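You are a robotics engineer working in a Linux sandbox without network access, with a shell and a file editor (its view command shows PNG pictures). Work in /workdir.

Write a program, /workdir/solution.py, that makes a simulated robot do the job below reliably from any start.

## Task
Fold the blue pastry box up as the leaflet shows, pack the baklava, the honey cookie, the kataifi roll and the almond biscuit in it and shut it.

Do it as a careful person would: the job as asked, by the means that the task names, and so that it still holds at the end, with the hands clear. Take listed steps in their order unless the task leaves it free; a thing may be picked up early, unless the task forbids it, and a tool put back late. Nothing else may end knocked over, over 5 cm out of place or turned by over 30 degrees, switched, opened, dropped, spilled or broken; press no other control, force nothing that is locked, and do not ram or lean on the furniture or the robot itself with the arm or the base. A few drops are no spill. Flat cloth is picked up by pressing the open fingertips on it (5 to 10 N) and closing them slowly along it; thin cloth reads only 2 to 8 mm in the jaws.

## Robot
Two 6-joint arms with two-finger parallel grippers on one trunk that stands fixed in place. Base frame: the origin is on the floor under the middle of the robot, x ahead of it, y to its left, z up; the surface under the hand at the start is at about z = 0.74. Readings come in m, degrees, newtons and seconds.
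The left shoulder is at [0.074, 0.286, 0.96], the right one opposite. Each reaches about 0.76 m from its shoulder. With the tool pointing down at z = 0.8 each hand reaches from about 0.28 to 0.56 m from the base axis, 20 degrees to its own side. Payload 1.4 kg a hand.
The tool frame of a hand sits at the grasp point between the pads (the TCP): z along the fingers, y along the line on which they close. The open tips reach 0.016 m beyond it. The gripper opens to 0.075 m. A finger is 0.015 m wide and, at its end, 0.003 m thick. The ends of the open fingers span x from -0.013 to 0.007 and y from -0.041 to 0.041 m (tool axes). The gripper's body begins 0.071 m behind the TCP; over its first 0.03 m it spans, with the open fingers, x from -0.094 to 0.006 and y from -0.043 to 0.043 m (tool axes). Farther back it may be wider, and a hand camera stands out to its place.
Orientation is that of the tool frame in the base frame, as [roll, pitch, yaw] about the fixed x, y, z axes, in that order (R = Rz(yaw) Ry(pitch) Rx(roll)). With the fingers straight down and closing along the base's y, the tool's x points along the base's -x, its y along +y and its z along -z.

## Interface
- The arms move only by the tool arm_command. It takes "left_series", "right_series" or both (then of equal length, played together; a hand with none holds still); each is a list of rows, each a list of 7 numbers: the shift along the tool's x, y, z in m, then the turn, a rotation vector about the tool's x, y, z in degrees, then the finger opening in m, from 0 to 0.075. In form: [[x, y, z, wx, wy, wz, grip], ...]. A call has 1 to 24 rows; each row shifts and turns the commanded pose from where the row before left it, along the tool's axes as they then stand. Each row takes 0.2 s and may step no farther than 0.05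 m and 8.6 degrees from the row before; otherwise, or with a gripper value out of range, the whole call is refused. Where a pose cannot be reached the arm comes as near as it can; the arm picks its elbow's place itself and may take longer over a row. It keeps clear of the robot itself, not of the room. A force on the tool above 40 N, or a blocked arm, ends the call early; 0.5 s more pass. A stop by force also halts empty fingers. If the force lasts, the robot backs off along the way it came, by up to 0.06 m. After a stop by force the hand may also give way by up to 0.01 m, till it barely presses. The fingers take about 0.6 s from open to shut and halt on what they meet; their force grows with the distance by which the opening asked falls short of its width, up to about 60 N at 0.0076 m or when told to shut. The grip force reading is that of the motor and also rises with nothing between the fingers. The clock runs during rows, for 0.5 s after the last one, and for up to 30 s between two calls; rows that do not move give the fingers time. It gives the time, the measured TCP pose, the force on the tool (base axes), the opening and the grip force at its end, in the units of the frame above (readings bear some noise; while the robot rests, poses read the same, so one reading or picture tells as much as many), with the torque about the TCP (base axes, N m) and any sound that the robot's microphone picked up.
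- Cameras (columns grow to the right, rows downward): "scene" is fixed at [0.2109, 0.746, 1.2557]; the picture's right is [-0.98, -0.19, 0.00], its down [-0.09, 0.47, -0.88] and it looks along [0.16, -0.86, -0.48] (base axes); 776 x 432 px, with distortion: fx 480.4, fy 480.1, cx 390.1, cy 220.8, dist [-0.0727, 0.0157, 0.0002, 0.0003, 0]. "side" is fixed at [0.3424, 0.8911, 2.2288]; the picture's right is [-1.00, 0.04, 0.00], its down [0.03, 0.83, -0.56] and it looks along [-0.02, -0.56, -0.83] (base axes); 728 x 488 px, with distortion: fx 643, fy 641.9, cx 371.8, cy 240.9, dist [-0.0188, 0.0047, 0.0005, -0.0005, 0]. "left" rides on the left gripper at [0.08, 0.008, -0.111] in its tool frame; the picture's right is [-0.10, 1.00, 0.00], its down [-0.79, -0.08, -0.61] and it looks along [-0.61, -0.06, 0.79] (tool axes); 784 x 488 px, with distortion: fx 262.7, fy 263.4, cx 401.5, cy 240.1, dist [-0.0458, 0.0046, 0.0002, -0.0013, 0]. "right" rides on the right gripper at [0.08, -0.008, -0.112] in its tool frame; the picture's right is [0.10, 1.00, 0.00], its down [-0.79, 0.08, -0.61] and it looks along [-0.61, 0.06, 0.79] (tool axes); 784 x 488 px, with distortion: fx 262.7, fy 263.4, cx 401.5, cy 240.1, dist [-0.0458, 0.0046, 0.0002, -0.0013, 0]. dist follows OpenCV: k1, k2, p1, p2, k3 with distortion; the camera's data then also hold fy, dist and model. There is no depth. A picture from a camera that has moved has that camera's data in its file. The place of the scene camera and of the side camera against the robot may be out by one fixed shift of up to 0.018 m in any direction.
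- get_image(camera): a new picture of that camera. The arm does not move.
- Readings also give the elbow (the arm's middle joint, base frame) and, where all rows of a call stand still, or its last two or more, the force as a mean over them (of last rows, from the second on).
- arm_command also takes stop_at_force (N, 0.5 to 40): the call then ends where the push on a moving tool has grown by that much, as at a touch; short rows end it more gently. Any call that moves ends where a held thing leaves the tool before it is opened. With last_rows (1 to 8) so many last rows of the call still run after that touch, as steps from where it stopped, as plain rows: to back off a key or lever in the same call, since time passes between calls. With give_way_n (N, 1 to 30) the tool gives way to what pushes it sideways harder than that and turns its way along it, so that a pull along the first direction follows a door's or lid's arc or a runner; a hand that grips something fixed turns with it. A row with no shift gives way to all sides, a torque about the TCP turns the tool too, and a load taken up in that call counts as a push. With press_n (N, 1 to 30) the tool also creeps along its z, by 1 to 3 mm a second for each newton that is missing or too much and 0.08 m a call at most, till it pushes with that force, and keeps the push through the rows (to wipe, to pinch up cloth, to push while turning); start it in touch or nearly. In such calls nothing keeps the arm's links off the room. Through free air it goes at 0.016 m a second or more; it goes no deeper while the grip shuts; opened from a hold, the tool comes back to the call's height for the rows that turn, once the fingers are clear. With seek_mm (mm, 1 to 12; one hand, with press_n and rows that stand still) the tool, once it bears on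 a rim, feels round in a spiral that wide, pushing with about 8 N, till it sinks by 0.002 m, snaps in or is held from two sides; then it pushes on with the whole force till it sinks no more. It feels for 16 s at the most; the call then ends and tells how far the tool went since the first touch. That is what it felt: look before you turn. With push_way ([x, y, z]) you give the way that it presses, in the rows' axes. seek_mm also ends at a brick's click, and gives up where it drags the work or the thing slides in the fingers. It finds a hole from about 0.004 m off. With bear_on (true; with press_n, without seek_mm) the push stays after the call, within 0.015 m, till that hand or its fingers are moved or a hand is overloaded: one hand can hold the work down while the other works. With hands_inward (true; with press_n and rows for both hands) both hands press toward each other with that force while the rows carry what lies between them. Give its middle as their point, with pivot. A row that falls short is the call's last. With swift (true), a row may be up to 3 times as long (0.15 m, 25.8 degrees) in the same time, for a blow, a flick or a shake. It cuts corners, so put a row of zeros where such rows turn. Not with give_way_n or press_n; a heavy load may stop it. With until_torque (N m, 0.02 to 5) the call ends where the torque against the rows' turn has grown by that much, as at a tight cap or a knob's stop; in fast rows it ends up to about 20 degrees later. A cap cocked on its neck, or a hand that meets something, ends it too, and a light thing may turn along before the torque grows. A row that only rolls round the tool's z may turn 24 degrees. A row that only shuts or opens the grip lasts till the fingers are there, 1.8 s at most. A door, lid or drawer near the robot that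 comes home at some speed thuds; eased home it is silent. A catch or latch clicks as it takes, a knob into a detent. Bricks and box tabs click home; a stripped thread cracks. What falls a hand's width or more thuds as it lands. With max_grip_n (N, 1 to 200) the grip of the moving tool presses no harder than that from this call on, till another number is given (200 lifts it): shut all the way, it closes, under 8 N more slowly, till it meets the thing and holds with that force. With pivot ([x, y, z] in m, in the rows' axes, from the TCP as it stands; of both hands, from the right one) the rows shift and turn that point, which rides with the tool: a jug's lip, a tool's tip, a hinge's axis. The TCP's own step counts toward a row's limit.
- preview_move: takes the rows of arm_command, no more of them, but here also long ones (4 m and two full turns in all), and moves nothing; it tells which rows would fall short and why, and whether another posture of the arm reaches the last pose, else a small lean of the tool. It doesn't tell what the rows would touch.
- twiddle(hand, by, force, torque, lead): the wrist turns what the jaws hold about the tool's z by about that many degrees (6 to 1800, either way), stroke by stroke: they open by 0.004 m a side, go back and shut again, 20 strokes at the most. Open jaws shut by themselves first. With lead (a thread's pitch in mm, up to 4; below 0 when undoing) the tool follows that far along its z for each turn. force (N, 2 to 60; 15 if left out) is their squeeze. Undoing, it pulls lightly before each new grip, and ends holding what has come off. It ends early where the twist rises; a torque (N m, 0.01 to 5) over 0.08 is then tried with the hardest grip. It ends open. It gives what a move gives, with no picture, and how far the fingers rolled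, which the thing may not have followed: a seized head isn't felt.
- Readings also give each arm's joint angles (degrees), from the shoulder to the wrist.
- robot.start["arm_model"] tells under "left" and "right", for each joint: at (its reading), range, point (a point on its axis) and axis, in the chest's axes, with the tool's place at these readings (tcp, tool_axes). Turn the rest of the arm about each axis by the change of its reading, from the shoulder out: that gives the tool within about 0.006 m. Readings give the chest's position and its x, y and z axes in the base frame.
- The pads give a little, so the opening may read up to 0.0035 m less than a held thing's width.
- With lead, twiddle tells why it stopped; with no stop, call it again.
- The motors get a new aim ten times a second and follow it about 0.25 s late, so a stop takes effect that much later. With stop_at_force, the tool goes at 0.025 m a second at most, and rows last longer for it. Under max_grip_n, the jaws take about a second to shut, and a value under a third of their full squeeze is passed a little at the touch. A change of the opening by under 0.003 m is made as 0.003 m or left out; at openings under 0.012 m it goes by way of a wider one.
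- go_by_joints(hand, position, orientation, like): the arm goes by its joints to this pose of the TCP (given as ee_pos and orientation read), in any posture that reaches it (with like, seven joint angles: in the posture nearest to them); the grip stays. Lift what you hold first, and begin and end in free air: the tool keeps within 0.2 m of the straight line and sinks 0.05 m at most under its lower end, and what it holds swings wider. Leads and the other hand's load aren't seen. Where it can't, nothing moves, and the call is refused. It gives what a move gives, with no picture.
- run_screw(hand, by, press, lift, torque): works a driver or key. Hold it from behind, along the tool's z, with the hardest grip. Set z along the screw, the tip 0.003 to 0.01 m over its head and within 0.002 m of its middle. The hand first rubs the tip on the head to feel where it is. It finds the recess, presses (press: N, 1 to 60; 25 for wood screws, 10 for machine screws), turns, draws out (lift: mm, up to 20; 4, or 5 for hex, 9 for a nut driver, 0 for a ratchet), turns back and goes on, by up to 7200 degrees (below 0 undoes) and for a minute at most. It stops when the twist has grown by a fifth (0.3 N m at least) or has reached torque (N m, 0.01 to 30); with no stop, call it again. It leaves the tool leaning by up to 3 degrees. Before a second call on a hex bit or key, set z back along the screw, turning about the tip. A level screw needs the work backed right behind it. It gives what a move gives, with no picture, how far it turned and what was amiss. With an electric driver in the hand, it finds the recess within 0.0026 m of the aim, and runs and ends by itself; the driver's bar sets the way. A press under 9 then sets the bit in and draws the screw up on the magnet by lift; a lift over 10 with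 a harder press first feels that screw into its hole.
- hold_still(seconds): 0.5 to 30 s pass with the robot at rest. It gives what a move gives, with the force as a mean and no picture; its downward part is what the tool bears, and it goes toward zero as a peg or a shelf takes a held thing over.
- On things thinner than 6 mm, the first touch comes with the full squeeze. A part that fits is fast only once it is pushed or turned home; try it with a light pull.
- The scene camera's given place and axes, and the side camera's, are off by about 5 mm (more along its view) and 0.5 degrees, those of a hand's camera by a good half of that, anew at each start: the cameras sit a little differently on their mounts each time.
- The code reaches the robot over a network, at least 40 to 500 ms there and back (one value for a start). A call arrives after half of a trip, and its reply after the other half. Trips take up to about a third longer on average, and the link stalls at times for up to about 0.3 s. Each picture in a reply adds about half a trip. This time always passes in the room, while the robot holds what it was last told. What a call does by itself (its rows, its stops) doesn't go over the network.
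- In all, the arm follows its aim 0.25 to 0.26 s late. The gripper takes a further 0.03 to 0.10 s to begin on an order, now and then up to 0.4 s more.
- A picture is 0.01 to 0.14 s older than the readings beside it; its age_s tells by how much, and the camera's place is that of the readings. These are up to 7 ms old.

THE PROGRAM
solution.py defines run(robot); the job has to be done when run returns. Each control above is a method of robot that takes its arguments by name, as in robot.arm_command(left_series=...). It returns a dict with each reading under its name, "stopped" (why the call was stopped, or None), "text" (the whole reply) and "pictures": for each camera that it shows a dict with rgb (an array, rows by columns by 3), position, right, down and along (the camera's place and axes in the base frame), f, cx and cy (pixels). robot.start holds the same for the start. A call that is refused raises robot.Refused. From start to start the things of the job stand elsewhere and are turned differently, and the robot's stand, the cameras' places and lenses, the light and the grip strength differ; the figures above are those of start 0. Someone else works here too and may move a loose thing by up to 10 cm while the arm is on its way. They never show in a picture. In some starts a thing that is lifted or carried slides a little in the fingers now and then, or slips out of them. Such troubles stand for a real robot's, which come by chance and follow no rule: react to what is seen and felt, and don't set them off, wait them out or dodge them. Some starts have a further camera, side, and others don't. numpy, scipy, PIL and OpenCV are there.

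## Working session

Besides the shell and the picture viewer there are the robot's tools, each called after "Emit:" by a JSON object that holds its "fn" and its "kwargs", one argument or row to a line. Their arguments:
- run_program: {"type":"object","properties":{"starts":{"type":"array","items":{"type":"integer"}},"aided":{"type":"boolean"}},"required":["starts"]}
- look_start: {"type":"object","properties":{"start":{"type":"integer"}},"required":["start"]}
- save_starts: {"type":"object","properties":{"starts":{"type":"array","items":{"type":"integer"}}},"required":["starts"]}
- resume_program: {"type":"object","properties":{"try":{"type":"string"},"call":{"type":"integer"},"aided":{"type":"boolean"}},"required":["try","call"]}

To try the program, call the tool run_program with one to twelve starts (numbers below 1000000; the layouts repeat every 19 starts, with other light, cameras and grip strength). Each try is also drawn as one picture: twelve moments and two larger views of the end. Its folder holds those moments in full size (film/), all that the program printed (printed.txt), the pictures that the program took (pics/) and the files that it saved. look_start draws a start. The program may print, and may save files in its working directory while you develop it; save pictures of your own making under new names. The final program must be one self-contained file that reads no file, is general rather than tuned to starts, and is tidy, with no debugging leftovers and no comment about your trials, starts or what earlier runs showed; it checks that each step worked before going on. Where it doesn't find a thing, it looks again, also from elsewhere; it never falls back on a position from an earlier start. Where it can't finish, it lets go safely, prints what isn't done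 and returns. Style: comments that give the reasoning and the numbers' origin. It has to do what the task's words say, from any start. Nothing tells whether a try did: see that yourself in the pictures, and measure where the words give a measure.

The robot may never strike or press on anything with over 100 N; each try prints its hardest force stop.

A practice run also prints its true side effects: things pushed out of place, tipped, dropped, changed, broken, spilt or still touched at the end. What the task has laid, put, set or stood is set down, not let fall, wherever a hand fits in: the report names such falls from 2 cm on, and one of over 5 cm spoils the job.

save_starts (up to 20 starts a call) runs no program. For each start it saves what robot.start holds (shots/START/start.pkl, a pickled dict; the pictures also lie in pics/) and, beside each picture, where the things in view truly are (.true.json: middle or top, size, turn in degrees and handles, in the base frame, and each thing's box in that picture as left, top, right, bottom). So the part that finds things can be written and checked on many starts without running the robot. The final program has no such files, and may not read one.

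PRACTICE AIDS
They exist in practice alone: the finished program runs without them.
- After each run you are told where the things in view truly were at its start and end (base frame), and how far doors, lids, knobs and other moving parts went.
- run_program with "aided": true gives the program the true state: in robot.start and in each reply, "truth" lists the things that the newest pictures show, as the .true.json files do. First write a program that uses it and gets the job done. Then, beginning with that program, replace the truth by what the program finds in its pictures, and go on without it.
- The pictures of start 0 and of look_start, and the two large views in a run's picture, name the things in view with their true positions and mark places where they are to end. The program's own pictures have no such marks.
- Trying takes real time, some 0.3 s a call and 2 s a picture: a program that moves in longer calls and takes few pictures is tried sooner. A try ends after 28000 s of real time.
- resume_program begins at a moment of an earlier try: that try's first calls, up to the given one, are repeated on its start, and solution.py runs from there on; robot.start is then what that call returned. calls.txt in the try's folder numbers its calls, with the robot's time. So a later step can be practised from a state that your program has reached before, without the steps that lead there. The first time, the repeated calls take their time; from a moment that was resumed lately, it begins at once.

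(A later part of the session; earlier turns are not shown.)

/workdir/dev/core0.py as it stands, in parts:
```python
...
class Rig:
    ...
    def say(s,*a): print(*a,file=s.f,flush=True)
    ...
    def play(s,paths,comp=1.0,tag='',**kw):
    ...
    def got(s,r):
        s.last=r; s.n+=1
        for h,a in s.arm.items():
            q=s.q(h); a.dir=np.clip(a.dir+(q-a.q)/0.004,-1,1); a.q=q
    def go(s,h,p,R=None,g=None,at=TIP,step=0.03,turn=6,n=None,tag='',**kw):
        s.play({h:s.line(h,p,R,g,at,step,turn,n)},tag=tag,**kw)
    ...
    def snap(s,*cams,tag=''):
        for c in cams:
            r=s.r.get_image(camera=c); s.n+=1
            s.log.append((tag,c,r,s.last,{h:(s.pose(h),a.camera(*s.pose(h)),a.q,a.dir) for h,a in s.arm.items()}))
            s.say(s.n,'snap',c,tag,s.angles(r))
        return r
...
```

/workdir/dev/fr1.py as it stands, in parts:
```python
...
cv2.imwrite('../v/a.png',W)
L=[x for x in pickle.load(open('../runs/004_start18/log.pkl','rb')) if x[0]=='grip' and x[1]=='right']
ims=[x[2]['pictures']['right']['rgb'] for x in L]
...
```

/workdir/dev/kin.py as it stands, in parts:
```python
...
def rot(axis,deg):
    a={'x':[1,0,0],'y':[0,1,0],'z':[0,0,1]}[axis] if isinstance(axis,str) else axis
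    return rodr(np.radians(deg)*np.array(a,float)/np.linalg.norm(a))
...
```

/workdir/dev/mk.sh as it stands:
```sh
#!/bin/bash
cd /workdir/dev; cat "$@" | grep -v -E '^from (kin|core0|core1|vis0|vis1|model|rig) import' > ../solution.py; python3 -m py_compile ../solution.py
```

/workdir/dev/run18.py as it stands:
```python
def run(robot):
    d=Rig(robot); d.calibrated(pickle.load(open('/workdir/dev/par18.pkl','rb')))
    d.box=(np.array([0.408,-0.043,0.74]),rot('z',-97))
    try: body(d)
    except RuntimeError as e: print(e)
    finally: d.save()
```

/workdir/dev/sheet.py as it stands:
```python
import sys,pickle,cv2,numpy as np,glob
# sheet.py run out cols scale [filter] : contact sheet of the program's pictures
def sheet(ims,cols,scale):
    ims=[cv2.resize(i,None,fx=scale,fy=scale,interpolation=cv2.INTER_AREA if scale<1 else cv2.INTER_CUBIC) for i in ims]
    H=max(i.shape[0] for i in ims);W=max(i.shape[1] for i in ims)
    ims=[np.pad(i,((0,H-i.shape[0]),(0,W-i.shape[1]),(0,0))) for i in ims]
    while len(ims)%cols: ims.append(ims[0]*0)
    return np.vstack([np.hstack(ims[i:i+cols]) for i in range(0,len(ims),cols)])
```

```bash
cd /workdir/dev; cat > e6.py <<'E'
def fing(sg,g): return np.array([-0.002,sg*(g/2+0.0017),0.016])
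def pinchpath(d,h,P,steps,yaw,pitch,sg):
    # steps: (roll, opening, dz); finger sg stays at P
    out=[]
    for roll,g,dz in steps:
        R=d.T(yaw,pitch,-sg*roll); out.append((P+[0,0,dz]-R@fing(sg,g),R,g))
    return out
def body(d):
    B,T=d.B,d.T
    h='right'; P=B(0.14,0,0.0015)
    d.go(h,P+[0,0,0.05],T(0,0),g=0.075,at=fing(1,0.075))
    d.go(h,P+[0,0,0.006],at=fing(1,0.075))
    d.go(h,P+[0,0,-0.01],at=fing(1,0.075),n=4,tag='press'); d.snap(h)
    pp=lambda st: d.play({h:pinchpath(d,h,P,st,0,0,1)},tag=str(st[-1]))
    pp([(0,0.07,-0.01),(0,0.065,-0.01),(0,0.06,-0.01)]); d.snap(h)
    pp([(0,0.056,-0.01)]); d.snap(h)
    pp([(3,0.056,-0.01),(6,0.056,-0.01),(9,0.053,-0.01),(12,0.053,-0.01)]); d.snap(h)
    pp([(14,0.05,-0.01),(16,0.047,-0.01),(18,0.044,-0.01)]); d.snap(h)
    pp([(18,0.04,-0.01),(18,0.035,-0.01),(18,0.03,-0.01)]); d.snap(h)
    pp([(18,0.05,-0.01),(18,0.075,-0.01),(18,0.075,-0.01)]); d.snap(h)
    pp([(18,0.05,-0.01),(15,0.03,-0.01),(10,0.02,-0.01),(10,0.015,-0.01)]); d.snap(h,'scene')
    pp([(10,0.05,-0.01),(10,0.075,-0.01),(10,0.075,-0.01)]); d.snap(h)
    for i in range(2): d.got(d.r.hold_still(seconds=10)); d.snap(h)
E
./mk.sh kin.py core0.py run18.py e6.py
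cat > pics.py <<'E'
from sheet import *
a=sys.argv; L=pickle.load(open(sorted(glob.glob('/workdir/runs/%s*'%a[1]))[-1]+'/log.pkl','rb'))
cams=a[4].split(',') if len(a)>4 else ['left','right','scene','side']
ims=[]
for i,x in enumerate(L):
    if x[1] in cams and 'pictures' in x[2] and x[1] in x[2]['pictures']:
        im=x[2]['pictures'][x[1]]['rgb'].copy()
        if x[1] in('left','right'): im=im[:380,100:700].copy()
        im=(255*(im/255.)**0.7).astype(np.uint8)
        cv2.putText(im,'%d %s %s'%(i,x[1],x[0]),(5,22),0,0.7,(255,255,0),2); ims.append(im)
if len(a)>5: ims=eval('ims[%s]'%a[5])
cv2.imwrite('/workdir/v/a.png',sheet(ims,int(a[2]),float(a[3]))[...,::-1])
E
```

```text
(no output)
```

Emit:
{"fn": "run_program", "kwargs": {
  "starts": [18],
  "aided": true
}}

```text
start 18: the program ran to its end; ended at 38 s after 25 calls; force stops 0; side effects: sweet box right inner is still touched; picture: runs/007_start18/film.png
truly, at the start (base frame, m): blue pastry box middle [0.408, -0.043, 0.741], turned -97.0 degrees; baklava middle [0.404, 0.317, 0.759], turned -5.0 degrees; blue pastry box inside top [0.412, -0.043, 0.742], turned -97.0 degrees; honey cookie middle [0.416, 0.392, 0.759], turned -12.0 degrees; kataifi roll middle [0.54, -0.393, 0.759], turned -2.0 degrees; almond biscuit middle [0.536, -0.318, 0.759], turned 5.0 degrees; blue pastry box right front ear middle [0.316, -0.153, 0.741], turned to -0.0 degrees (shut 90.0, open 0.0); blue pastry box right outer wall middle [0.392, -0.168, 0.741], turned to 0.0 degrees (shut 90.0, open 0.0); blue pastry box front wall middle [0.331, -0.033, 0.741], turned to 0.0 degrees (shut 90.0, open 0.0); blue pastry box right wall top middle [0.388, -0.195, 0.741], turned to 0.0 degrees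 (shut 90.0, open 0.0); blue pastry box left front ear middle [0.348, 0.088, 0.741], turned to -0.0 degrees (shut 90.0, open 0.0); blue pastry box right inner wall middle [0.385, -0.221, 0.741], turned to 0.0 degrees (shut 90.0, open 0.0); blue pastry box right back ear middle [0.469, -0.173, 0.741], turned to 0.0 degrees (shut 90.0, open 0.0); blue pastry box left outer wall middle [0.424, 0.082, 0.741], turned to 0.0 degrees (shut 90.0, open 0.0); blue pastry box left wall top middle [0.428, 0.109, 0.741], turned to 0.0 degrees (shut 90.0, open 0.0); blue pastry box back wall middle [0.486, -0.053, 0.741], turned to -0.0 degrees (shut 90.0, open 0.0)
truly, at the end (base frame, m): blue pastry box middle [0.407, -0.03, 0.741], turned -97.0 degrees; baklava middle [0.404, 0.317, 0.759], turned -5.0 degrees; blue pastry box inside top [0.411, -0.03, 0.742], turned -97.0 degrees; honey cookie middle [0.416, 0.392, 0.759], turned -12.0 degrees; kataifi roll middle [0.54, -0.393, 0.759], turned -2.0 degrees; almond biscuit middle [0.536, -0.318, 0.759], turned 5.0 degrees; blue pastry box right inner wall middle [0.385, -0.209, 0.741], turned to 0.3 degrees (shut 90.0, open 0.0); blue pastry box right wall top middle [0.388, -0.182, 0.741], turned to -0.3 degrees (shut 90.0, open 0.0); blue pastry box right outer wall middle [0.392, -0.155, 0.741], turned to -0.0 degrees (shut 90.0, open 0.0); blue pastry box right front ear middle [0.316, -0.141, 0.741], turned to 0.0 degrees (shut 90.0, open 0.0); blue pastry box right back ear middle [0.469, -0.16, 0.741], turned to 0.0 degrees (shut 90.0, open 0.0); blue pastry box right lid wing middle [0.55, -0.159, 0.741], turned to 0.0 degrees (shut 90.0, open 0.0); oblong sweet dish middle [0.538, -0.355, 0.745], turned 3.0 degrees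; blue pastry box front wall middle [0.329, -0.02, 0.741], turned to 0.1 degrees (shut 90.0, open 0.0); blue pastry box back wall middle [0.485, -0.039, 0.741], turned to -0.0 degrees (shut 90.0, open 0.0); blue pastry box lid middle [0.562, -0.048, 0.741], turned to 0.0 degrees (shut 90.0, open 0.0)
truly, parts that move: blue pastry box right front ear turns from 90 (shut) to 0 (open) degrees: -0 at the start, -0 to -0 on the way, 0 at the end; blue pastry box right outer wall turns from 90 (shut) to 0 (open) degrees: 0 at the start, -0.1 to 0 on the way, -0 at the end; blue pastry box front wall turns from 90 (shut) to 0 (open) degrees: 0 at the start, 0 to 0.1 on the way, 0.1 at the end; blue pastry box right wall top turns from 90 (shut) to 0 (open) degrees: 0 at the start, -0.3 to 1.4 on the way, -0.3 at the end; blue pastry box left front ear turns from 90 (shut) to 0 (open) degrees: -0 at the start, -0 to -0 on the way, -0 at the end; blue pastry box right inner wall turns from 90 (shut) to 0 (open) degrees: 0 at the start, 0 to 1 on the way, 0.3 at the end; blue pastry box right back ear turns from 90 (shut) to 0 (open) degrees: 0 at the start, 0 to 0 on the way, 0 at the end; blue pastry box left outer wall turns from 90 (shut) to 0 (open) degrees: 0 at the start, 0 to 0 on the way, 0 at the end
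```

```bash
cd /workdir; cat runs/007*/log.txt; cd dev; python3 pics.py 007 3 0.8 right
```

```text
1  r tip [179.6   1.3  51.5] err [0.4 1.3 0. ] F [0 0 0] w 0.075  box(0.408 -0.043 0.741 y-97 t0)
2  r tip [179.5   1.4   7.1] err [ 0.3  1.4 -0.4] F [-1  1  2] w 0.075  box(0.408 -0.043 0.741 y-97 t0)
3 press r tip [179.1   0.3  -0. ] err [-0.1  0.3  8.5] F [0 1 6] w 0.075  box(0.408 -0.043 0.741 y-97 t0)
4 snap right   box(0.408 -0.043 0.741 y-97 t0)
5 (0, 0.06, -0.01) r tip [175.6  -0.4  -0.3] err [ 3.9 -0.4  8.2] F [ 4 -2  7] w 0.0607  box(0.408 -0.046 0.741 y-97 t0) rwt=1
6 snap right   box(0.408 -0.046 0.741 y-97 t0) rwt=1
7 (0, 0.056, -0.01) r tip [174.4  -0.3   0.2] err [ 4.7 -0.3  8.7] F [ 3 -2  6] w 0.0559  box(0.409 -0.043 0.741 y-97 t0) riw=1 rwt=1
8 snap right   box(0.409 -0.043 0.741 y-97 t0) riw=1 rwt=1
9 (12, 0.053, -0.01) r tip [173.6   0.3   6.5] err [6.  0.3 9.2] F [ 3 -2  7] w 0.0525  box(0.409 -0.041 0.741 y-97 t0) riw=1 rwt=1
10 snap right   box(0.409 -0.041 0.741 y-97 t0) riw=1 rwt=1
11 (18, 0.044, -0.01) r tip [169.4   0.3   8.3] err [6.9 0.3 9.5] F [ 3 -2  4] w 0.0433  box(0.409 -0.042 0.741 y-97 t0) rwt=1 riw=1
12 snap right   box(0.409 -0.042 0.741 y-97 t0) rwt=1 riw=1
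13 (18, 0.03, -0.01) r tip [164.9   0.2   5.9] err [9.  0.2 9.2] F [ 3 -2  4] w 0.0302  box(0.408 -0.043 0.741 y-97 t0) rwt=1 riw=1
14 snap right   box(0.408 -0.043 0.741 y-97 t0) rwt=1 riw=1
15 (18, 0.075, -0.01) r tip [181.6   0.8  12.9] err [4.4 0.8 9.3] F [-1  2  4] w 0.0745  box(0.407 -0.039 0.741 y-97 t0) riw=1 rwt=1
16 snap right   box(0.407 -0.039 0.741 y-97 t0) riw=1 rwt=1
17 (10, 0.015, -0.01) r tip [161.7   0.6   1.7] err [12.7  0.6  8.6] F [2 0 6] w 0.0147  box(0.407 -0.040 0.741 y-97 t0)
18 snap right   box(0.407 -0.040 0.741 y-97 t0)
19 snap scene   box(0.407 -0.040 0.741 y-97 t0)
20 (10, 0.075, -0.01) r tip [183.2   1.    7.4] err [4.6 1.  9.1] F [-1  3  3] w 0.0748  box(0.407 -0.030 0.741 y-97 t0)
21 snap right   box(0.407 -0.030 0.741 y-97 t0)
23 snap right   box(0.407 -0.030 0.741 y-97 t0)
25 snap right   box(0.407 -0.030 0.741 y-97 t0)
```

View /workdir/v/a.png

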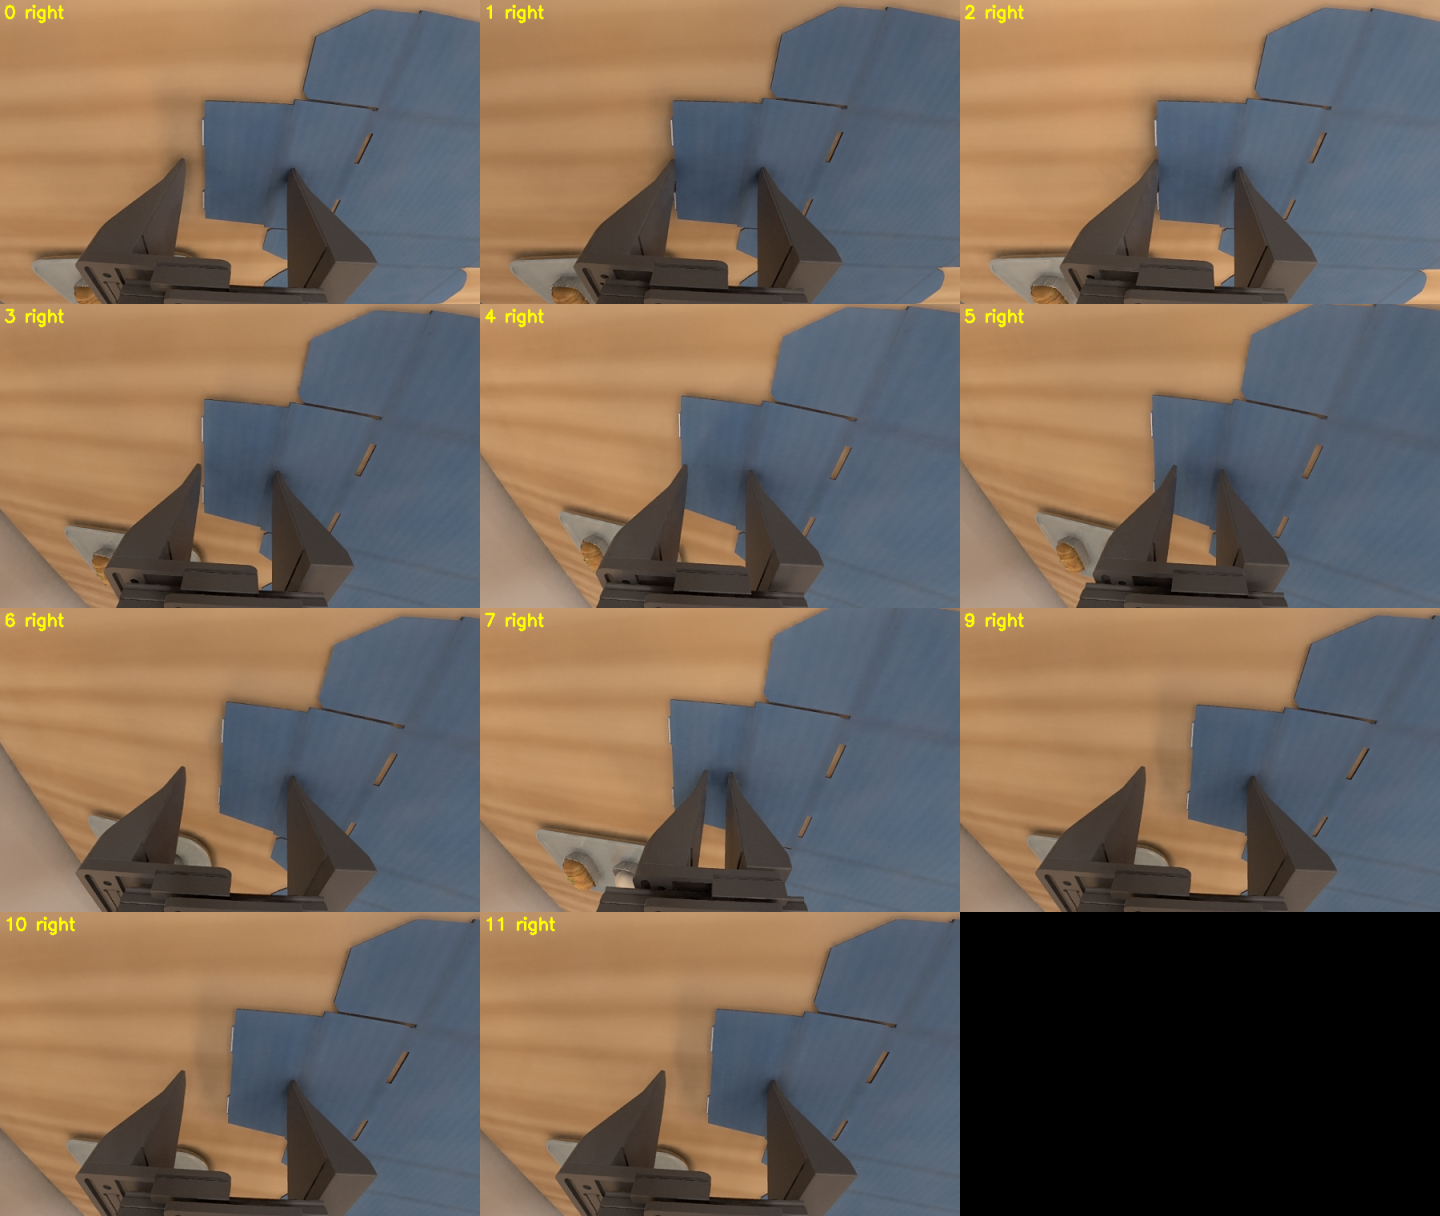

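```bash
cd /workdir/dev; cat >> run18.py <<'E'
REF={'':(0,0),'left outer wall':(-0.1258,0),'right outer wall':(0.1258,0),'front wall':(0,-0.0783),'back wall':(0,0.0783),'left inner wall':(-0.18,0),'right inner wall':(0.18,0),'left front ear':(-0.1215,-0.077),'right front ear':(0.1215,-0.077),'left back ear':(-0.1215,0.077),'right back ear':(0.1215,0.077)}
def locate(d,r=None):
    tr=(r or d.last)['truth']; A=[];Bm=[]
    b=[t for t in tr if t['name']=='blue pastry box'][0]; a=np.radians(b['yaw']); c=np.array(b['centre'][:2])
    ax=[t for t in tr if t['name'].endswith(('outer wall','front wall','back wall')) and 'blue' in t['name']]
    num=0;den=0
    for t in tr:
        k=t['name'][16:]
        if t['name'].startswith('blue pastry box ') and k in REF and abs(t['centre'][2]-0.741)<0.002:
            r0=np.array([[np.cos(a),-np.sin(a)],[np.sin(a),np.cos(a)]])@REF[k]; e=np.array(t['centre'][:2])-c-r0
            if np.linalg.norm(e)<0.004: num+=r0[0]*e[1]-r0[1]*e[0]; den+=r0@r0
    d.box=(np.r_[c,0.74],rot('z',np.degrees(a+num/(den+0.005))))
def fing(sg,g): return np.array([-0.002,sg*(g/2+0.0017),0.016])
def pinchpath(d,h,P,steps,yaw,pitch,sg):
    out=[]
    for roll,g,dz in steps:
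        R=d.T(yaw,pitch,-sg*roll); out.append((P+[0,0,dz]-R@fing(sg,g),R,g))
    return out
E
cat > e7.py <<'E'
def body(d):
    B,T=d.B,d.T
    h='right'
    for name,dz,r0,pitch,steps,kw in [
        ('fastclose',-0.012,-2,0,[(0,0.053),(2,0.05),(4,0.047),(6,0.044),(8,0.041),(10,0.038),(12,0.035)],{}),
        ('noroll',-0.012,-2,0,[(-2,0.05),(-2,0.044),(-2,0.038),(-2,0.032)],{}),
        ('pitch20',-0.012,-2,20,[(0,0.053),(2,0.05),(4,0.047),(6,0.044),(8,0.041),(10,0.038),(12,0.035)],{}),
        ('pitch-15',-0.012,-2,-15,[(0,0.053),(2,0.05),(4,0.047),(6,0.044),(8,0.041),(10,0.038),(12,0.035)],{}),
        ('hard',-0.024,-2,0,[(0,0.053),(2,0.05),(4,0.047),(6,0.044),(8,0.041),(10,0.038),(12,0.035)],{}),
        ]:
        locate(d); P=B(0.141,0,0.0015); d.say('---',name)
        d.go(h,P+[0,0,0.03],T(0,pitch,-r0),g=0.075,at=fing(1,0.075))
        d.go(h,P+[0,0,0.006],at=fing(1,0.075))
        d.go(h,P+[0,0,dz],at=fing(1,0.075),n=4,tag='press')
        pp=lambda st: d.play({h:pinchpath(d,h,P,[(*s,dz) for s in st],0,pitch,1)},tag=str(st[-1]),**kw)
        pp([(r0,0.07),(r0,0.065),(r0,0.06),(r0,0.056)]); d.snap(h,tag=name)
        pp(steps); r=d.snap(h,tag=name)
        if d.truth['blue pastry box right inner wall']['now']>5: break
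        d.go(h,P+[0,0,0.03],at=fing(1,0.04)); d.snap(h); d.last=d.log[-1][2]|d.last|{'truth':d.log[-1][2]['truth']}; d.log.pop()
    else: return
    pp([(12,0.05),(12,0.075),(12,0.075)]); d.snap(h)
    pp([(12,0.05),(10,0.03),(5,0.02),(5,0.015)]); d.snap(h,'scene')
    pp([(5,0.05),(5,0.075),(5,0.075)]); d.snap(h)
    for i in range(2): d.got(d.r.hold_still(seconds=10)); d.snap(h)
E
./mk.sh kin.py core0.py run18.py e7.py
```

```text
(no output)
```

Emit:
{"fn": "run_program", "kwargs": {
  "starts": [18],
  "aided": true
}}

```text
start 18: the program ran to its end; ended at 68 s after 54 calls; force stops 0; side effects: sweet box right inner is still touched; picture: runs/008_start18/film.png
truly, at the start (base frame, m): blue pastry box middle [0.408, -0.043, 0.741], turned -97.0 degrees; baklava middle [0.404, 0.317, 0.759], turned -5.0 degrees; blue pastry box inside top [0.412, -0.043, 0.742], turned -97.0 degrees; honey cookie middle [0.416, 0.392, 0.759], turned -12.0 degrees; kataifi roll middle [0.54, -0.393, 0.759], turned -2.0 degrees; almond biscuit middle [0.536, -0.318, 0.759], turned 5.0 degrees; blue pastry box right front ear middle [0.316, -0.153, 0.741], turned to -0.0 degrees (shut 90.0, open 0.0); blue pastry box right outer wall middle [0.392, -0.168, 0.741], turned to 0.0 degrees (shut 90.0, open 0.0); blue pastry box front wall middle [0.331, -0.033, 0.741], turned to 0.0 degrees (shut 90.0, open 0.0); blue pastry box right wall top middle [0.388, -0.195, 0.741], turned to 0.0 degrees (shut 90.0, open 0.0); blue pastry box left front ear middle [0.348, 0.088, 0.741], turned to -0.0 degrees (shut 90.0, open 0.0); blue pastry box right inner wall middle [0.385, -0.221, 0.741], turned to 0.0 degrees (shut 90.0, open 0.0); blue pastry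 box right back ear middle [0.469, -0.173, 0.741], turned to 0.0 degrees (shut 90.0, open 0.0); blue pastry box left outer wall middle [0.424, 0.082, 0.741], turned to 0.0 degrees (shut 90.0, open 0.0); blue pastry box left wall top middle [0.428, 0.109, 0.741], turned to 0.0 degrees (shut 90.0, open 0.0); blue pastry box back wall middle [0.486, -0.053, 0.741], turned to -0.0 degrees (shut 90.0, open 0.0)
truly, at the end (base frame, m): blue pastry box middle [0.427, -0.001, 0.741], turned -99.0 degrees; baklava middle [0.404, 0.317, 0.759], turned -5.0 degrees; blue pastry box inside top [0.431, -0.002, 0.742], turned -99.0 degrees; honey cookie middle [0.416, 0.392, 0.759], turned -12.0 degrees; kataifi roll middle [0.54, -0.393, 0.759], turned -2.0 degrees; almond biscuit middle [0.536, -0.318, 0.759], turned 5.0 degrees; blue pastry box right inner wall middle [0.4, -0.179, 0.741], turned to 1.4 degrees (shut 90.0, open 0.0); blue pastry box right wall top middle [0.404, -0.152, 0.741], turned to -1.3 degrees (shut 90.0, open 0.0); blue pastry box right outer wall middle [0.408, -0.125, 0.741], turned to 0.0 degrees (shut 90.0, open 0.0); blue pastry box right front ear middle [0.333, -0.109, 0.741], turned to 0.0 degrees (shut 90.0, open 0.0); blue pastry box right back ear middle [0.485, -0.133, 0.741], turned to 0.1 degrees (shut 90.0, open 0.0); blue pastry box right lid wing middle [0.567, -0.134, 0.741], turned to 0.0 degrees (shut 90.0, open 0.0); blue pastry box front wall middle [0.35, 0.011, 0.741], turned to 0.1 degrees (shut 90.0, open 0.0); blue pastry box back wall middle [0.505, -0.013, 0.741], turned to -0.0 degrees (shut 90.0, open 0.0); oblong sweet dish middle [0.538, -0.355, 0.745], turned 3.0 degrees; blue pastry box lid middle [0.581, -0.025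, 0.741], turned to 0.0 degrees (shut 90.0, open 0.0)
truly, parts that move: blue pastry box right front ear turns from 90 (shut) to 0 (open) degrees: -0 at the start, -0 to 0.1 on the way, 0 at the end; blue pastry box right outer wall turns from 90 (shut) to 0 (open) degrees: 0 at the start, -0.2 to 0 on the way, 0 at the end; blue pastry box front wall turns from 90 (shut) to 0 (open) degrees: 0 at the start, 0 to 0.1 on the way, 0.1 at the end; blue pastry box right wall top turns from 90 (shut) to 0 (open) degrees: 0 at the start, -1.4 to 1.5 on the way, -1.3 at the end; blue pastry box left front ear turns from 90 (shut) to 0 (open) degrees: -0 at the start, -0 to -0 on the way, -0 at the end; blue pastry box right inner wall turns from 90 (shut) to 0 (open) degrees: 0 at the start, 0 to 17.4 on the way, 1.4 at the end; blue pastry box right back ear turns from 90 (shut) to 0 (open) degrees: 0 at the start, 0 to 0.1 on the way, 0.1 at the end; blue pastry box left outer wall turns from 90 (shut) to 0 (open) degrees: 0 at the start, 0 to 0 on the way, 0 at the end
```

```bash
cd /workdir; cat runs/008*/log.txt; cd dev; python3 pics.py 008 4 0.7 right
```

```text
--- fastclose
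1  r tip [180.4   0.6  29.7] err [ 0.2  0.6 -0.4] F [ 1 -3  1] w 0.075  box(0.408 -0.043 0.741 y-97 t0)
2  r tip [180.8   0.7   6.3] err [0.7 0.7 0.1] F [ 1 -2  2] w 0.075  box(0.408 -0.043 0.741 y-97 t0)
3 press r tip [180.9   0.1  -0.5] err [ 0.7  0.1 11.4] F [0 0 8] w 0.075  box(0.408 -0.043 0.741 y-97 t0)
4 (-2, 0.056) r tip [178.2  -0.5  -0.9] err [ 7.6 -0.5 10.7] F [ 5 -2  8] w 0.0554  box(0.408 -0.045 0.741 y-97 t0)
5 snap right fastclose  box(0.408 -0.045 0.741 y-97 t0)
6 (12, 0.035) r tip [170.1   0.5   4.7] err [10.3  0.5 11.2] F [2 1 4] w 0.0342  box(0.410 -0.040 0.741 y-98 t0)
7 snap right fastclose  box(0.410 -0.040 0.741 y-98 t0)
8  r tip [167.6  -1.5  35. ] err [ 5.3 -1.5 -1. ] F [ 0  0 -2] w 0.0344  box(0.410 -0.040 0.741 y-98 t0)
9 snap right   box(0.410 -0.040 0.741 y-98 t0)
--- noroll
10  r tip [178.8  -0.   29.5] err [-1.3 -0.  -0.6] F [0 0 0] w 0.075  box(0.410 -0.040 0.741 y-98 t0)
11  r tip [180.8   1.8   7.4] err [0.7 1.8 1.3] F [0 0 2] w 0.075  box(0.410 -0.040 0.741 y-98 t0)
12 press r tip [181.4  -0.4  -0.5] err [ 1.2 -0.4 11.4] F [ 1 -2  9] w 0.075  box(0.410 -0.040 0.741 y-98 t0)
13 (-2, 0.056) r tip [179.4  -0.7  -0.6] err [ 8.7 -0.7 10.9] F [ 5 -1  7] w 0.0556  box(0.410 -0.043 0.741 y-98 t0)
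14 snap right noroll  box(0.410 -0.043 0.741 y-98 t0)
15 (-2, 0.032) r tip [170.6  -1.1  -0. ] err [11.9 -1.1 11.1] F [ 4 -2  6] w 0.0321  box(0.415 -0.026 0.741 y-98 t0)
16 snap right noroll  box(0.415 -0.026 0.741 y-98 t0)
17  r tip [167.5  -1.5  28.8] err [ 4.8 -1.5 -1.9] F [ 0  0 -1] w 0.0323  box(0.415 -0.026 0.741 y-98 t0)
18 snap right   box(0.415 -0.026 0.741 y-98 t0)
--- pitch20
19  r tip [180.4   1.5  30.3] err [0.2 1.  0.1] F [-1  2 -1] w 0.075  box(0.415 -0.026 0.741 y-98 t0)
20  r tip [180.9   0.7   6.5] err [0.7 0.3 0.3] F [1 0 1] w 0.075  box(0.415 -0.026 0.741 y-98 t0)
21 press r tip [181.8  -0.1   1.4] err [ 1.6 -0.5 13.2] F [ 0 -5 15] w 0.0748  box(0.415 -0.026 0.741 y-98 t0)
22 (-2, 0.056) r tip [178.1   0.8   1.3] err [ 7.5  0.5 12.8] F [ 6 -5 14] w 0.0582  box(0.415 -0.030 0.741 y-98 t0) rwt=1
23 snap right pitch20  box(0.415 -0.030 0.741 y-98 t0) rwt=1
24 (12, 0.035) r tip [167.9   6.1   6.6] err [ 8.1  7.5 13.4] F [ 4 -2 10] w 0.0349  box(0.426 -0.015 0.741 y-99 t0)
25 snap right pitch20  box(0.426 -0.015 0.741 y-99 t0)
26  r tip [165.6  -1.   35.6] err [ 3.3  0.6 -0.1] F [-1  1 -1] w 0.0353  box(0.426 -0.014 0.741 y-99 t0)
27 snap right   box(0.426 -0.014 0.741 y-99 t0)
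--- pitch-15
28  r tip [179.1  -1.   30.4] err [-1.1 -0.7  0.2] F [ 1 -2  1] w 0.075  box(0.426 -0.014 0.741 y-99 t0)
29  r tip [180.2   0.1   7. ] err [0.1 0.5 0.8] F [ 0 -1  2] w 0.075  box(0.426 -0.014 0.741 y-99 t0)
30 press r tip [181.   -1.3   1.1] err [ 0.9 -0.9 13. ] F [ 1 -1  6] w 0.075  box(0.426 -0.014 0.741 y-99 t0)
31 (-2, 0.056) r tip [178.   -2.4   1. ] err [ 7.3 -2.1 12.5] F [ 4 -3  5] w 0.0565  box(0.426 -0.014 0.741 y-99 t0)
32 snap right pitch-15  box(0.426 -0.014 0.741 y-99 t0)
33 (12, 0.035) r tip [169.   -1.1   6.4] err [ 9.2 -2.1 13.1] F [ 4 -3  4] w 0.0349  box(0.426 -0.010 0.741 y-99 t0) riw=1
34 snap right pitch-15  box(0.426 -0.010 0.741 y-99 t0) riw=1
35  r tip [168.   -0.1  33.3] err [ 5.8 -1.3 -2.5] F [ 0  1 -2] w 0.0351  box(0.426 -0.009 0.741 y-99 t0) riw=1
36 snap right   box(0.426 -0.009 0.741 y-99 t0) riw=1
--- hard
37  r tip [178.    0.1  30.1] err [-2.1  0.1 -0. ] F [-2  4 -1] w 0.075  box(0.426 -0.009 0.741 y-99 t0) riw=1
38  r tip [179.4  -1.1   6.8] err [-0.8 -1.1  0.6] F [ 1 -1  2] w 0.075  box(0.426 -0.009 0.741 y-99 t0) riw=1
39 press r tip [179.   -0.9  -1. ] err [-1.2 -0.9 22.8] F [ 0 -3 16] w 0.075  box(0.426 -0.009 0.741 y-99 t0) riw=1
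40 (-2, 0.056) r tip [178.4  -1.3  -1.5] err [ 7.7 -1.3 22. ] F [ 5 -2 13] w 0.0565  box(0.425 -0.013 0.741 y-99 t0) riw=1 rwt=1
41 snap right hard  box(0.425 -0.013 0.741 y-99 t0) riw=1 rwt=1
42 (12, 0.035) r tip [175.   -0.6   7.2] err [15.2 -0.6 25.7] F [ 5 -3 12] w 0.037  box(0.429 -0.003 0.741 y-100 t0) riw=17 rwt=2
43 snap right hard  box(0.429 -0.003 0.741 y-100 t0) riw=17 rwt=2
44 (12, 0.075) r tip [185.3   1.3   8.3] err [ 6.   1.3 22.6] F [ 0  3 10] w 0.0745  box(0.428 0.001 0.741 y-99 t0) riw=1 rwt=-1
45 snap right   box(0.428 0.001 0.741 y-99 t0) riw=1 rwt=-1
46 (5, 0.015) r tip [163.    1.6   0.6] err [12.8  1.6 22.3] F [ 3  1 14] w 0.0147  box(0.428 -0.006 0.741 y-99 t0) riw=2 rwt=-1
47 snap right   box(0.428 -0.006 0.741 y-99 t0) riw=2 rwt=-1
48 snap scene   box(0.428 -0.006 0.741 y-99 t0) riw=2 rwt=-1
49 (5, 0.075) r tip [187.9   1.    3.9] err [ 7.8  1.  23. ] F [ 1  2 12] w 0.0745  box(0.427 -0.001 0.741 y-99 t0) riw=1 rwt=-1
50 snap right   box(0.427 -0.001 0.741 y-99 t0) riw=1 rwt=-1
52 snap right   box(0.427 -0.001 0.741 y-99 t0) riw=1 rwt=-1
54 snap right   box(0.427 -0.001 0.741 y-99 t0) riw=1 rwt=-1
```

```bash
cd /workdir/dev; cat > e8.py <<'E'
def body(d):
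    B,T=d.B,d.T
    h='right'; G=0.075; fb=np.array([-0.002,-G/2,0.016])
    for name,r0,pitch,drag,steps in [
        ('a',4,0,0.012,[(0.006,0.0,4),(0.010,0.005,8),(0.014,0.011,12),(0.018,0.018,16),(0.022,0.024,20)]),
        ('b',4,0,0.018,[(0.012,-0.004,4),(0.016,0.003,8),(0.02,0.011,12),(0.024,0.018,16),(0.028,0.024,20)]),
        ('c',4,25,0.012,[(0.006,0.0,4),(0.010,0.005,8),(0.014,0.011,12),(0.018,0.018,16),(0.022,0.024,20)]),
        ('d',12,0,0.012,[(0.006,0.0,12),(0.010,0.005,14),(0.014,0.011,16),(0.018,0.018,18),(0.022,0.024,20)]),
        ]:
        locate(d); d.say('---',name)
        d.go('left',B(-0.04,0,0.03),T(-90,35),g=0); d.go('left',B(-0.04,0,0.006))
        d.go('left',B(-0.04,0,-0.018),n=4,tag='hold')
        d.go(h,B(0.209,0,0.03),T(0,pitch,r0),g=G,at=fb)
        d.go(h,B(0.209,0,0.005),at=fb)
        d.go(h,B(0.209,0,-0.007),at=fb,n=3,tag='press')
        d.go('left',B(-0.04+drag+0.008,0,-0.018),n=4,tag='drag'); d.snap(h,tag=name)
        d.play({h:[(B(0.209-du,0,z)-T(0,pitch,r)@fb,T(0,pitch,r),G) for du,z,r in steps]},tag='lift'); d.snap(h,tag=name)
        if name!='d':
            d.go(h,B(0.24,0,0.03),at=fb); d.go('left',B(-0.04,0,-0.018),n=4,tag='drag');d.go('left',B(-0.04,0,0.02)); d.last=d.last|{'truth':d.snap(h)['truth']}; d.log.pop()
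E
./mk.sh kin.py core0.py run18.py e8.py
```

```text
(no output)
```

Emit:
{"fn": "run_program", "kwargs": {
  "starts": [18],
  "aided": true
}}

```text
start 18: the program ran to its end; ended at 54 s after 52 calls; force stops 0; side effects: sweet box is still touched; picture: runs/009_start18/film.png
truly, at the start (base frame, m): blue pastry box middle [0.408, -0.043, 0.741], turned -97.0 degrees; baklava middle [0.404, 0.317, 0.759], turned -5.0 degrees; blue pastry box inside top [0.412, -0.043, 0.742], turned -97.0 degrees; honey cookie middle [0.416, 0.392, 0.759], turned -12.0 degrees; kataifi roll middle [0.54, -0.393, 0.759], turned -2.0 degrees; almond biscuit middle [0.536, -0.318, 0.759], turned 5.0 degrees; blue pastry box right front ear middle [0.316, -0.153, 0.741], turned to -0.0 degrees (shut 90.0, open 0.0); blue pastry box right outer wall middle [0.392, -0.168, 0.741], turned to 0.0 degrees (shut 90.0, open 0.0); blue pastry box front wall middle [0.331, -0.033, 0.741], turned to 0.0 degrees (shut 90.0, open 0.0); blue pastry box right wall top middle [0.388, -0.195, 0.741], turned to 0.0 degrees (shut 90.0, open 0.0); blue pastry box left front ear middle [0.348, 0.088, 0.741], turned to -0.0 degrees (shut 90.0, open 0.0); blue pastry box right inner wall middle [0.385, -0.221, 0.741], turned to 0.0 degrees (shut 90.0, open 0.0); blue pastry box right back ear middle [0.469, -0.173, 0.741], turned to 0.0 degrees (shut 90.0, open 0.0); blue pastry box left outer wall middle [0.424, 0.082, 0.741], turned to 0.0 degrees (shut 90.0, open 0.0); blue pastry box left wall top middle [0.428, 0.109, 0.741], turned to 0.0 degrees (shut 90.0, open 0.0); blue pastry box back wall middle [0.486, -0.053, 0.741], turned to -0.0 degrees (shut 90.0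, open 0.0)
truly, at the end (base frame, m): blue pastry box middle [0.429, -0.094, 0.741], turned -97.0 degrees; baklava middle [0.404, 0.317, 0.759], turned -5.0 degrees; blue pastry box inside top [0.433, -0.095, 0.742], turned -97.0 degrees; honey cookie middle [0.416, 0.392, 0.759], turned -12.0 degrees; kataifi roll middle [0.54, -0.393, 0.759], turned -2.0 degrees; almond biscuit middle [0.536, -0.318, 0.759], turned 5.0 degrees; blue pastry box right wall top middle [0.41, -0.246, 0.741], turned to -0.2 degrees (shut 90.0, open 0.0); blue pastry box right outer wall middle [0.413, -0.219, 0.741], turned to 0.2 degrees (shut 90.0, open 0.0); blue pastry box right inner wall middle [0.406, -0.273, 0.741], turned to -0.1 degrees (shut 90.0, open 0.0); blue pastry box left outer wall middle [0.445, 0.031, 0.741], turned to 0.0 degrees (shut 90.0, open 0.0); blue pastry box right front ear middle [0.337, -0.205, 0.741], turned to -0.0 degrees (shut 90.0, open 0.0); blue pastry box back wall middle [0.507, -0.104, 0.741], turned to 0.0 degrees (shut 90.0, open 0.0); blue pastry box front wall middle [0.351, -0.084, 0.741], turned to 0.2 degrees (shut 90.0, open 0.0); blue pastry box right back ear middle [0.49, -0.224, 0.741], turned to 0.0 degrees (shut 90.0, open 0.0); blue pastry box left back ear middle [0.521, 0.017, 0.741], turned to 0.0 degrees (shut 90.0, open 0.0); blue pastry box left wall top middle [0.449, 0.058, 0.741], turned to -0.0 degrees (shut 90.0, open 0.0)
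truly, parts that move: blue pastry box right front ear turns from 90 (shut) to 0 (open) degrees: -0 at the start, -0 to -0 on the way, -0 at the end; blue pastry box right outer wall turns from 90 (shut) to 0 (open) degrees: 0 at the start, 0 to 4 on the way, 0.2 at the end; blue pastry box front wall turns from 90 (shut) to 0 (open) degrees: 0 at the start, 0 to 0.2 on the way, 0.2 at the end; blue pastry box right wall top turns from 90 (shut) to 0 (open) degrees: 0 at the start, -0.5 to 12.3 on the way, -0.2 at the end; blue pastry box left front ear turns from 90 (shut) to 0 (open) degrees: -0 at the start, -0 to -0 on the way, 0 at the end; blue pastry box right inner wall turns from 90 (shut) to 0 (open) degrees: 0 at the start, -0.5 to 12.4 on the way, -0.1 at the end; blue pastry box right back ear turns from 90 (shut) to 0 (open) degrees: 0 at the start, 0 to 0 on the way, 0 at the end; blue pastry box left outer wall turns from 90 (shut) to 0 (open) degrees: 0 at the start, 0 to 0.1 on the way, 0 at the end
```

```bash
cd /workdir; grep -E -v '^[0-9]+  ' runs/009*/log.txt; cd dev; python3 pics.py 009 4 0.7 right
```

```text
--- a
3 hold l tip [-36.    0.8   4.9] err [ 4.   0.8 22.9] F [-3 -2 12] w 0.0  box(0.409 -0.044 0.741 y-97 t0)
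6 press r tip [173.1  -0.3   1.3] err [ 1.5 -0.3  5.7] F [-1  2  5] w 0.075  box(0.409 -0.044 0.741 y-97 t0)
7 drag l tip [-28.8   8.3   4.3] err [-8.8  8.3 22.3] F [-7 -5 12] w 0.0  box(0.413 -0.051 0.741 y-97 t0)
8 snap right a  box(0.413 -0.051 0.741 y-97 t0)
9 lift r tip [169.   -1.2  31.4] err [17.3 -1.2 -5.4] F [ 1  2 -1] w 0.075  box(0.413 -0.051 0.741 y-97 t0) riw=9 rwt=9 row=4
10 snap right a  box(0.413 -0.051 0.741 y-97 t0) riw=9 rwt=9 row=4
12 drag l tip [-25.3  11.6   4.4] err [14.7 11.6 22.4] F [-1  3  6] w 0.0  box(0.414 -0.056 0.741 y-97 t0)
14 snap right   box(0.414 -0.055 0.741 y-97 t0)
--- b
17 hold l tip [-38.    1.9   4.7] err [ 2.   1.9 22.7] F [-3 -3 10] w 0.0  box(0.415 -0.056 0.741 y-97 t0)
20 press r tip [172.4  -0.5   0.9] err [ 0.8 -0.5  5.3] F [ 0 -1  5] w 0.075  box(0.415 -0.057 0.741 y-97 t0)
21 drag l tip [-29.3   7.4   4.4] err [-15.3   7.4  22.4] F [-8 -5 11] w 0.0  box(0.419 -0.063 0.741 y-97 t0)
22 snap right b  box(0.419 -0.063 0.741 y-97 t0)
23 lift r tip [167.1  -1.7  29.3] err [21.3 -1.7 -7.6] F [3 2 0] w 0.075  box(0.419 -0.063 0.741 y-97 t0) riw=12 rwt=12
24 snap right b  box(0.419 -0.063 0.741 y-97 t0) riw=12 rwt=12
26 drag l tip [-20.8  12.4   4.5] err [19.2 12.4 22.5] F [2 3 4] w 0.0  box(0.421 -0.072 0.741 y-97 t0)
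28 snap right   box(0.420 -0.070 0.741 y-97 t0)
--- c
31 hold l tip [-35.8   2.5   4.1] err [ 4.2  2.5 22.1] F [-6 -6 11] w 0.0  box(0.421 -0.073 0.741 y-97 t0)
34 press r tip [172.2  -0.8   3.3] err [0.6 0.3 8. ] F [ 0 -4 12] w 0.075  box(0.421 -0.073 0.741 y-97 t0)
35 drag l tip [-30.5   6.1   4.3] err [-10.5   6.1  22.3] F [-8 -6 12] w 0.0  box(0.424 -0.076 0.741 y-97 t0)
36 snap right c  box(0.424 -0.076 0.741 y-97 t0)
37 lift r tip [168.   -5.8  30.2] err [16.3 -0.4 -5.4] F [ 3  1 -1] w 0.075  box(0.424 -0.077 0.741 y-97 t0) riw=8 rwt=8 row=3
38 snap right c  box(0.424 -0.077 0.741 y-97 t0) riw=8 rwt=8 row=3
40 drag l tip [-25.2   9.5   4.3] err [14.8  9.5 22.3] F [3 2 5] w 0.0  box(0.425 -0.083 0.741 y-97 t0)
42 snap right   box(0.425 -0.082 0.741 y-97 t0)
--- d
45 hold l tip [-36.6   4.2   4.2] err [ 3.4  4.2 22.2] F [-3  0 10] w 0.0  box(0.427 -0.084 0.741 y-97 t0)
48 press r tip [172.7  -0.8   6.7] err [ 0.4 -0.8  5.9] F [-1 -1  7] w 0.075  box(0.427 -0.085 0.741 y-97 t0)
49 drag l tip [-30.9   6.8   4.1] err [-10.9   6.8  22.1] F [-7 -6 10] w 0.0  box(0.428 -0.088 0.741 y-97 t0)
50 snap right d  box(0.428 -0.088 0.741 y-97 t0)
51 lift r tip [159.   -1.6  33.8] err [ 7.3 -1.6 -3.1] F [ 1 -2  0] w 0.075  box(0.429 -0.091 0.741 y-97 t0)
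52 snap right d  box(0.429 -0.093 0.741 y-97 t0)
```

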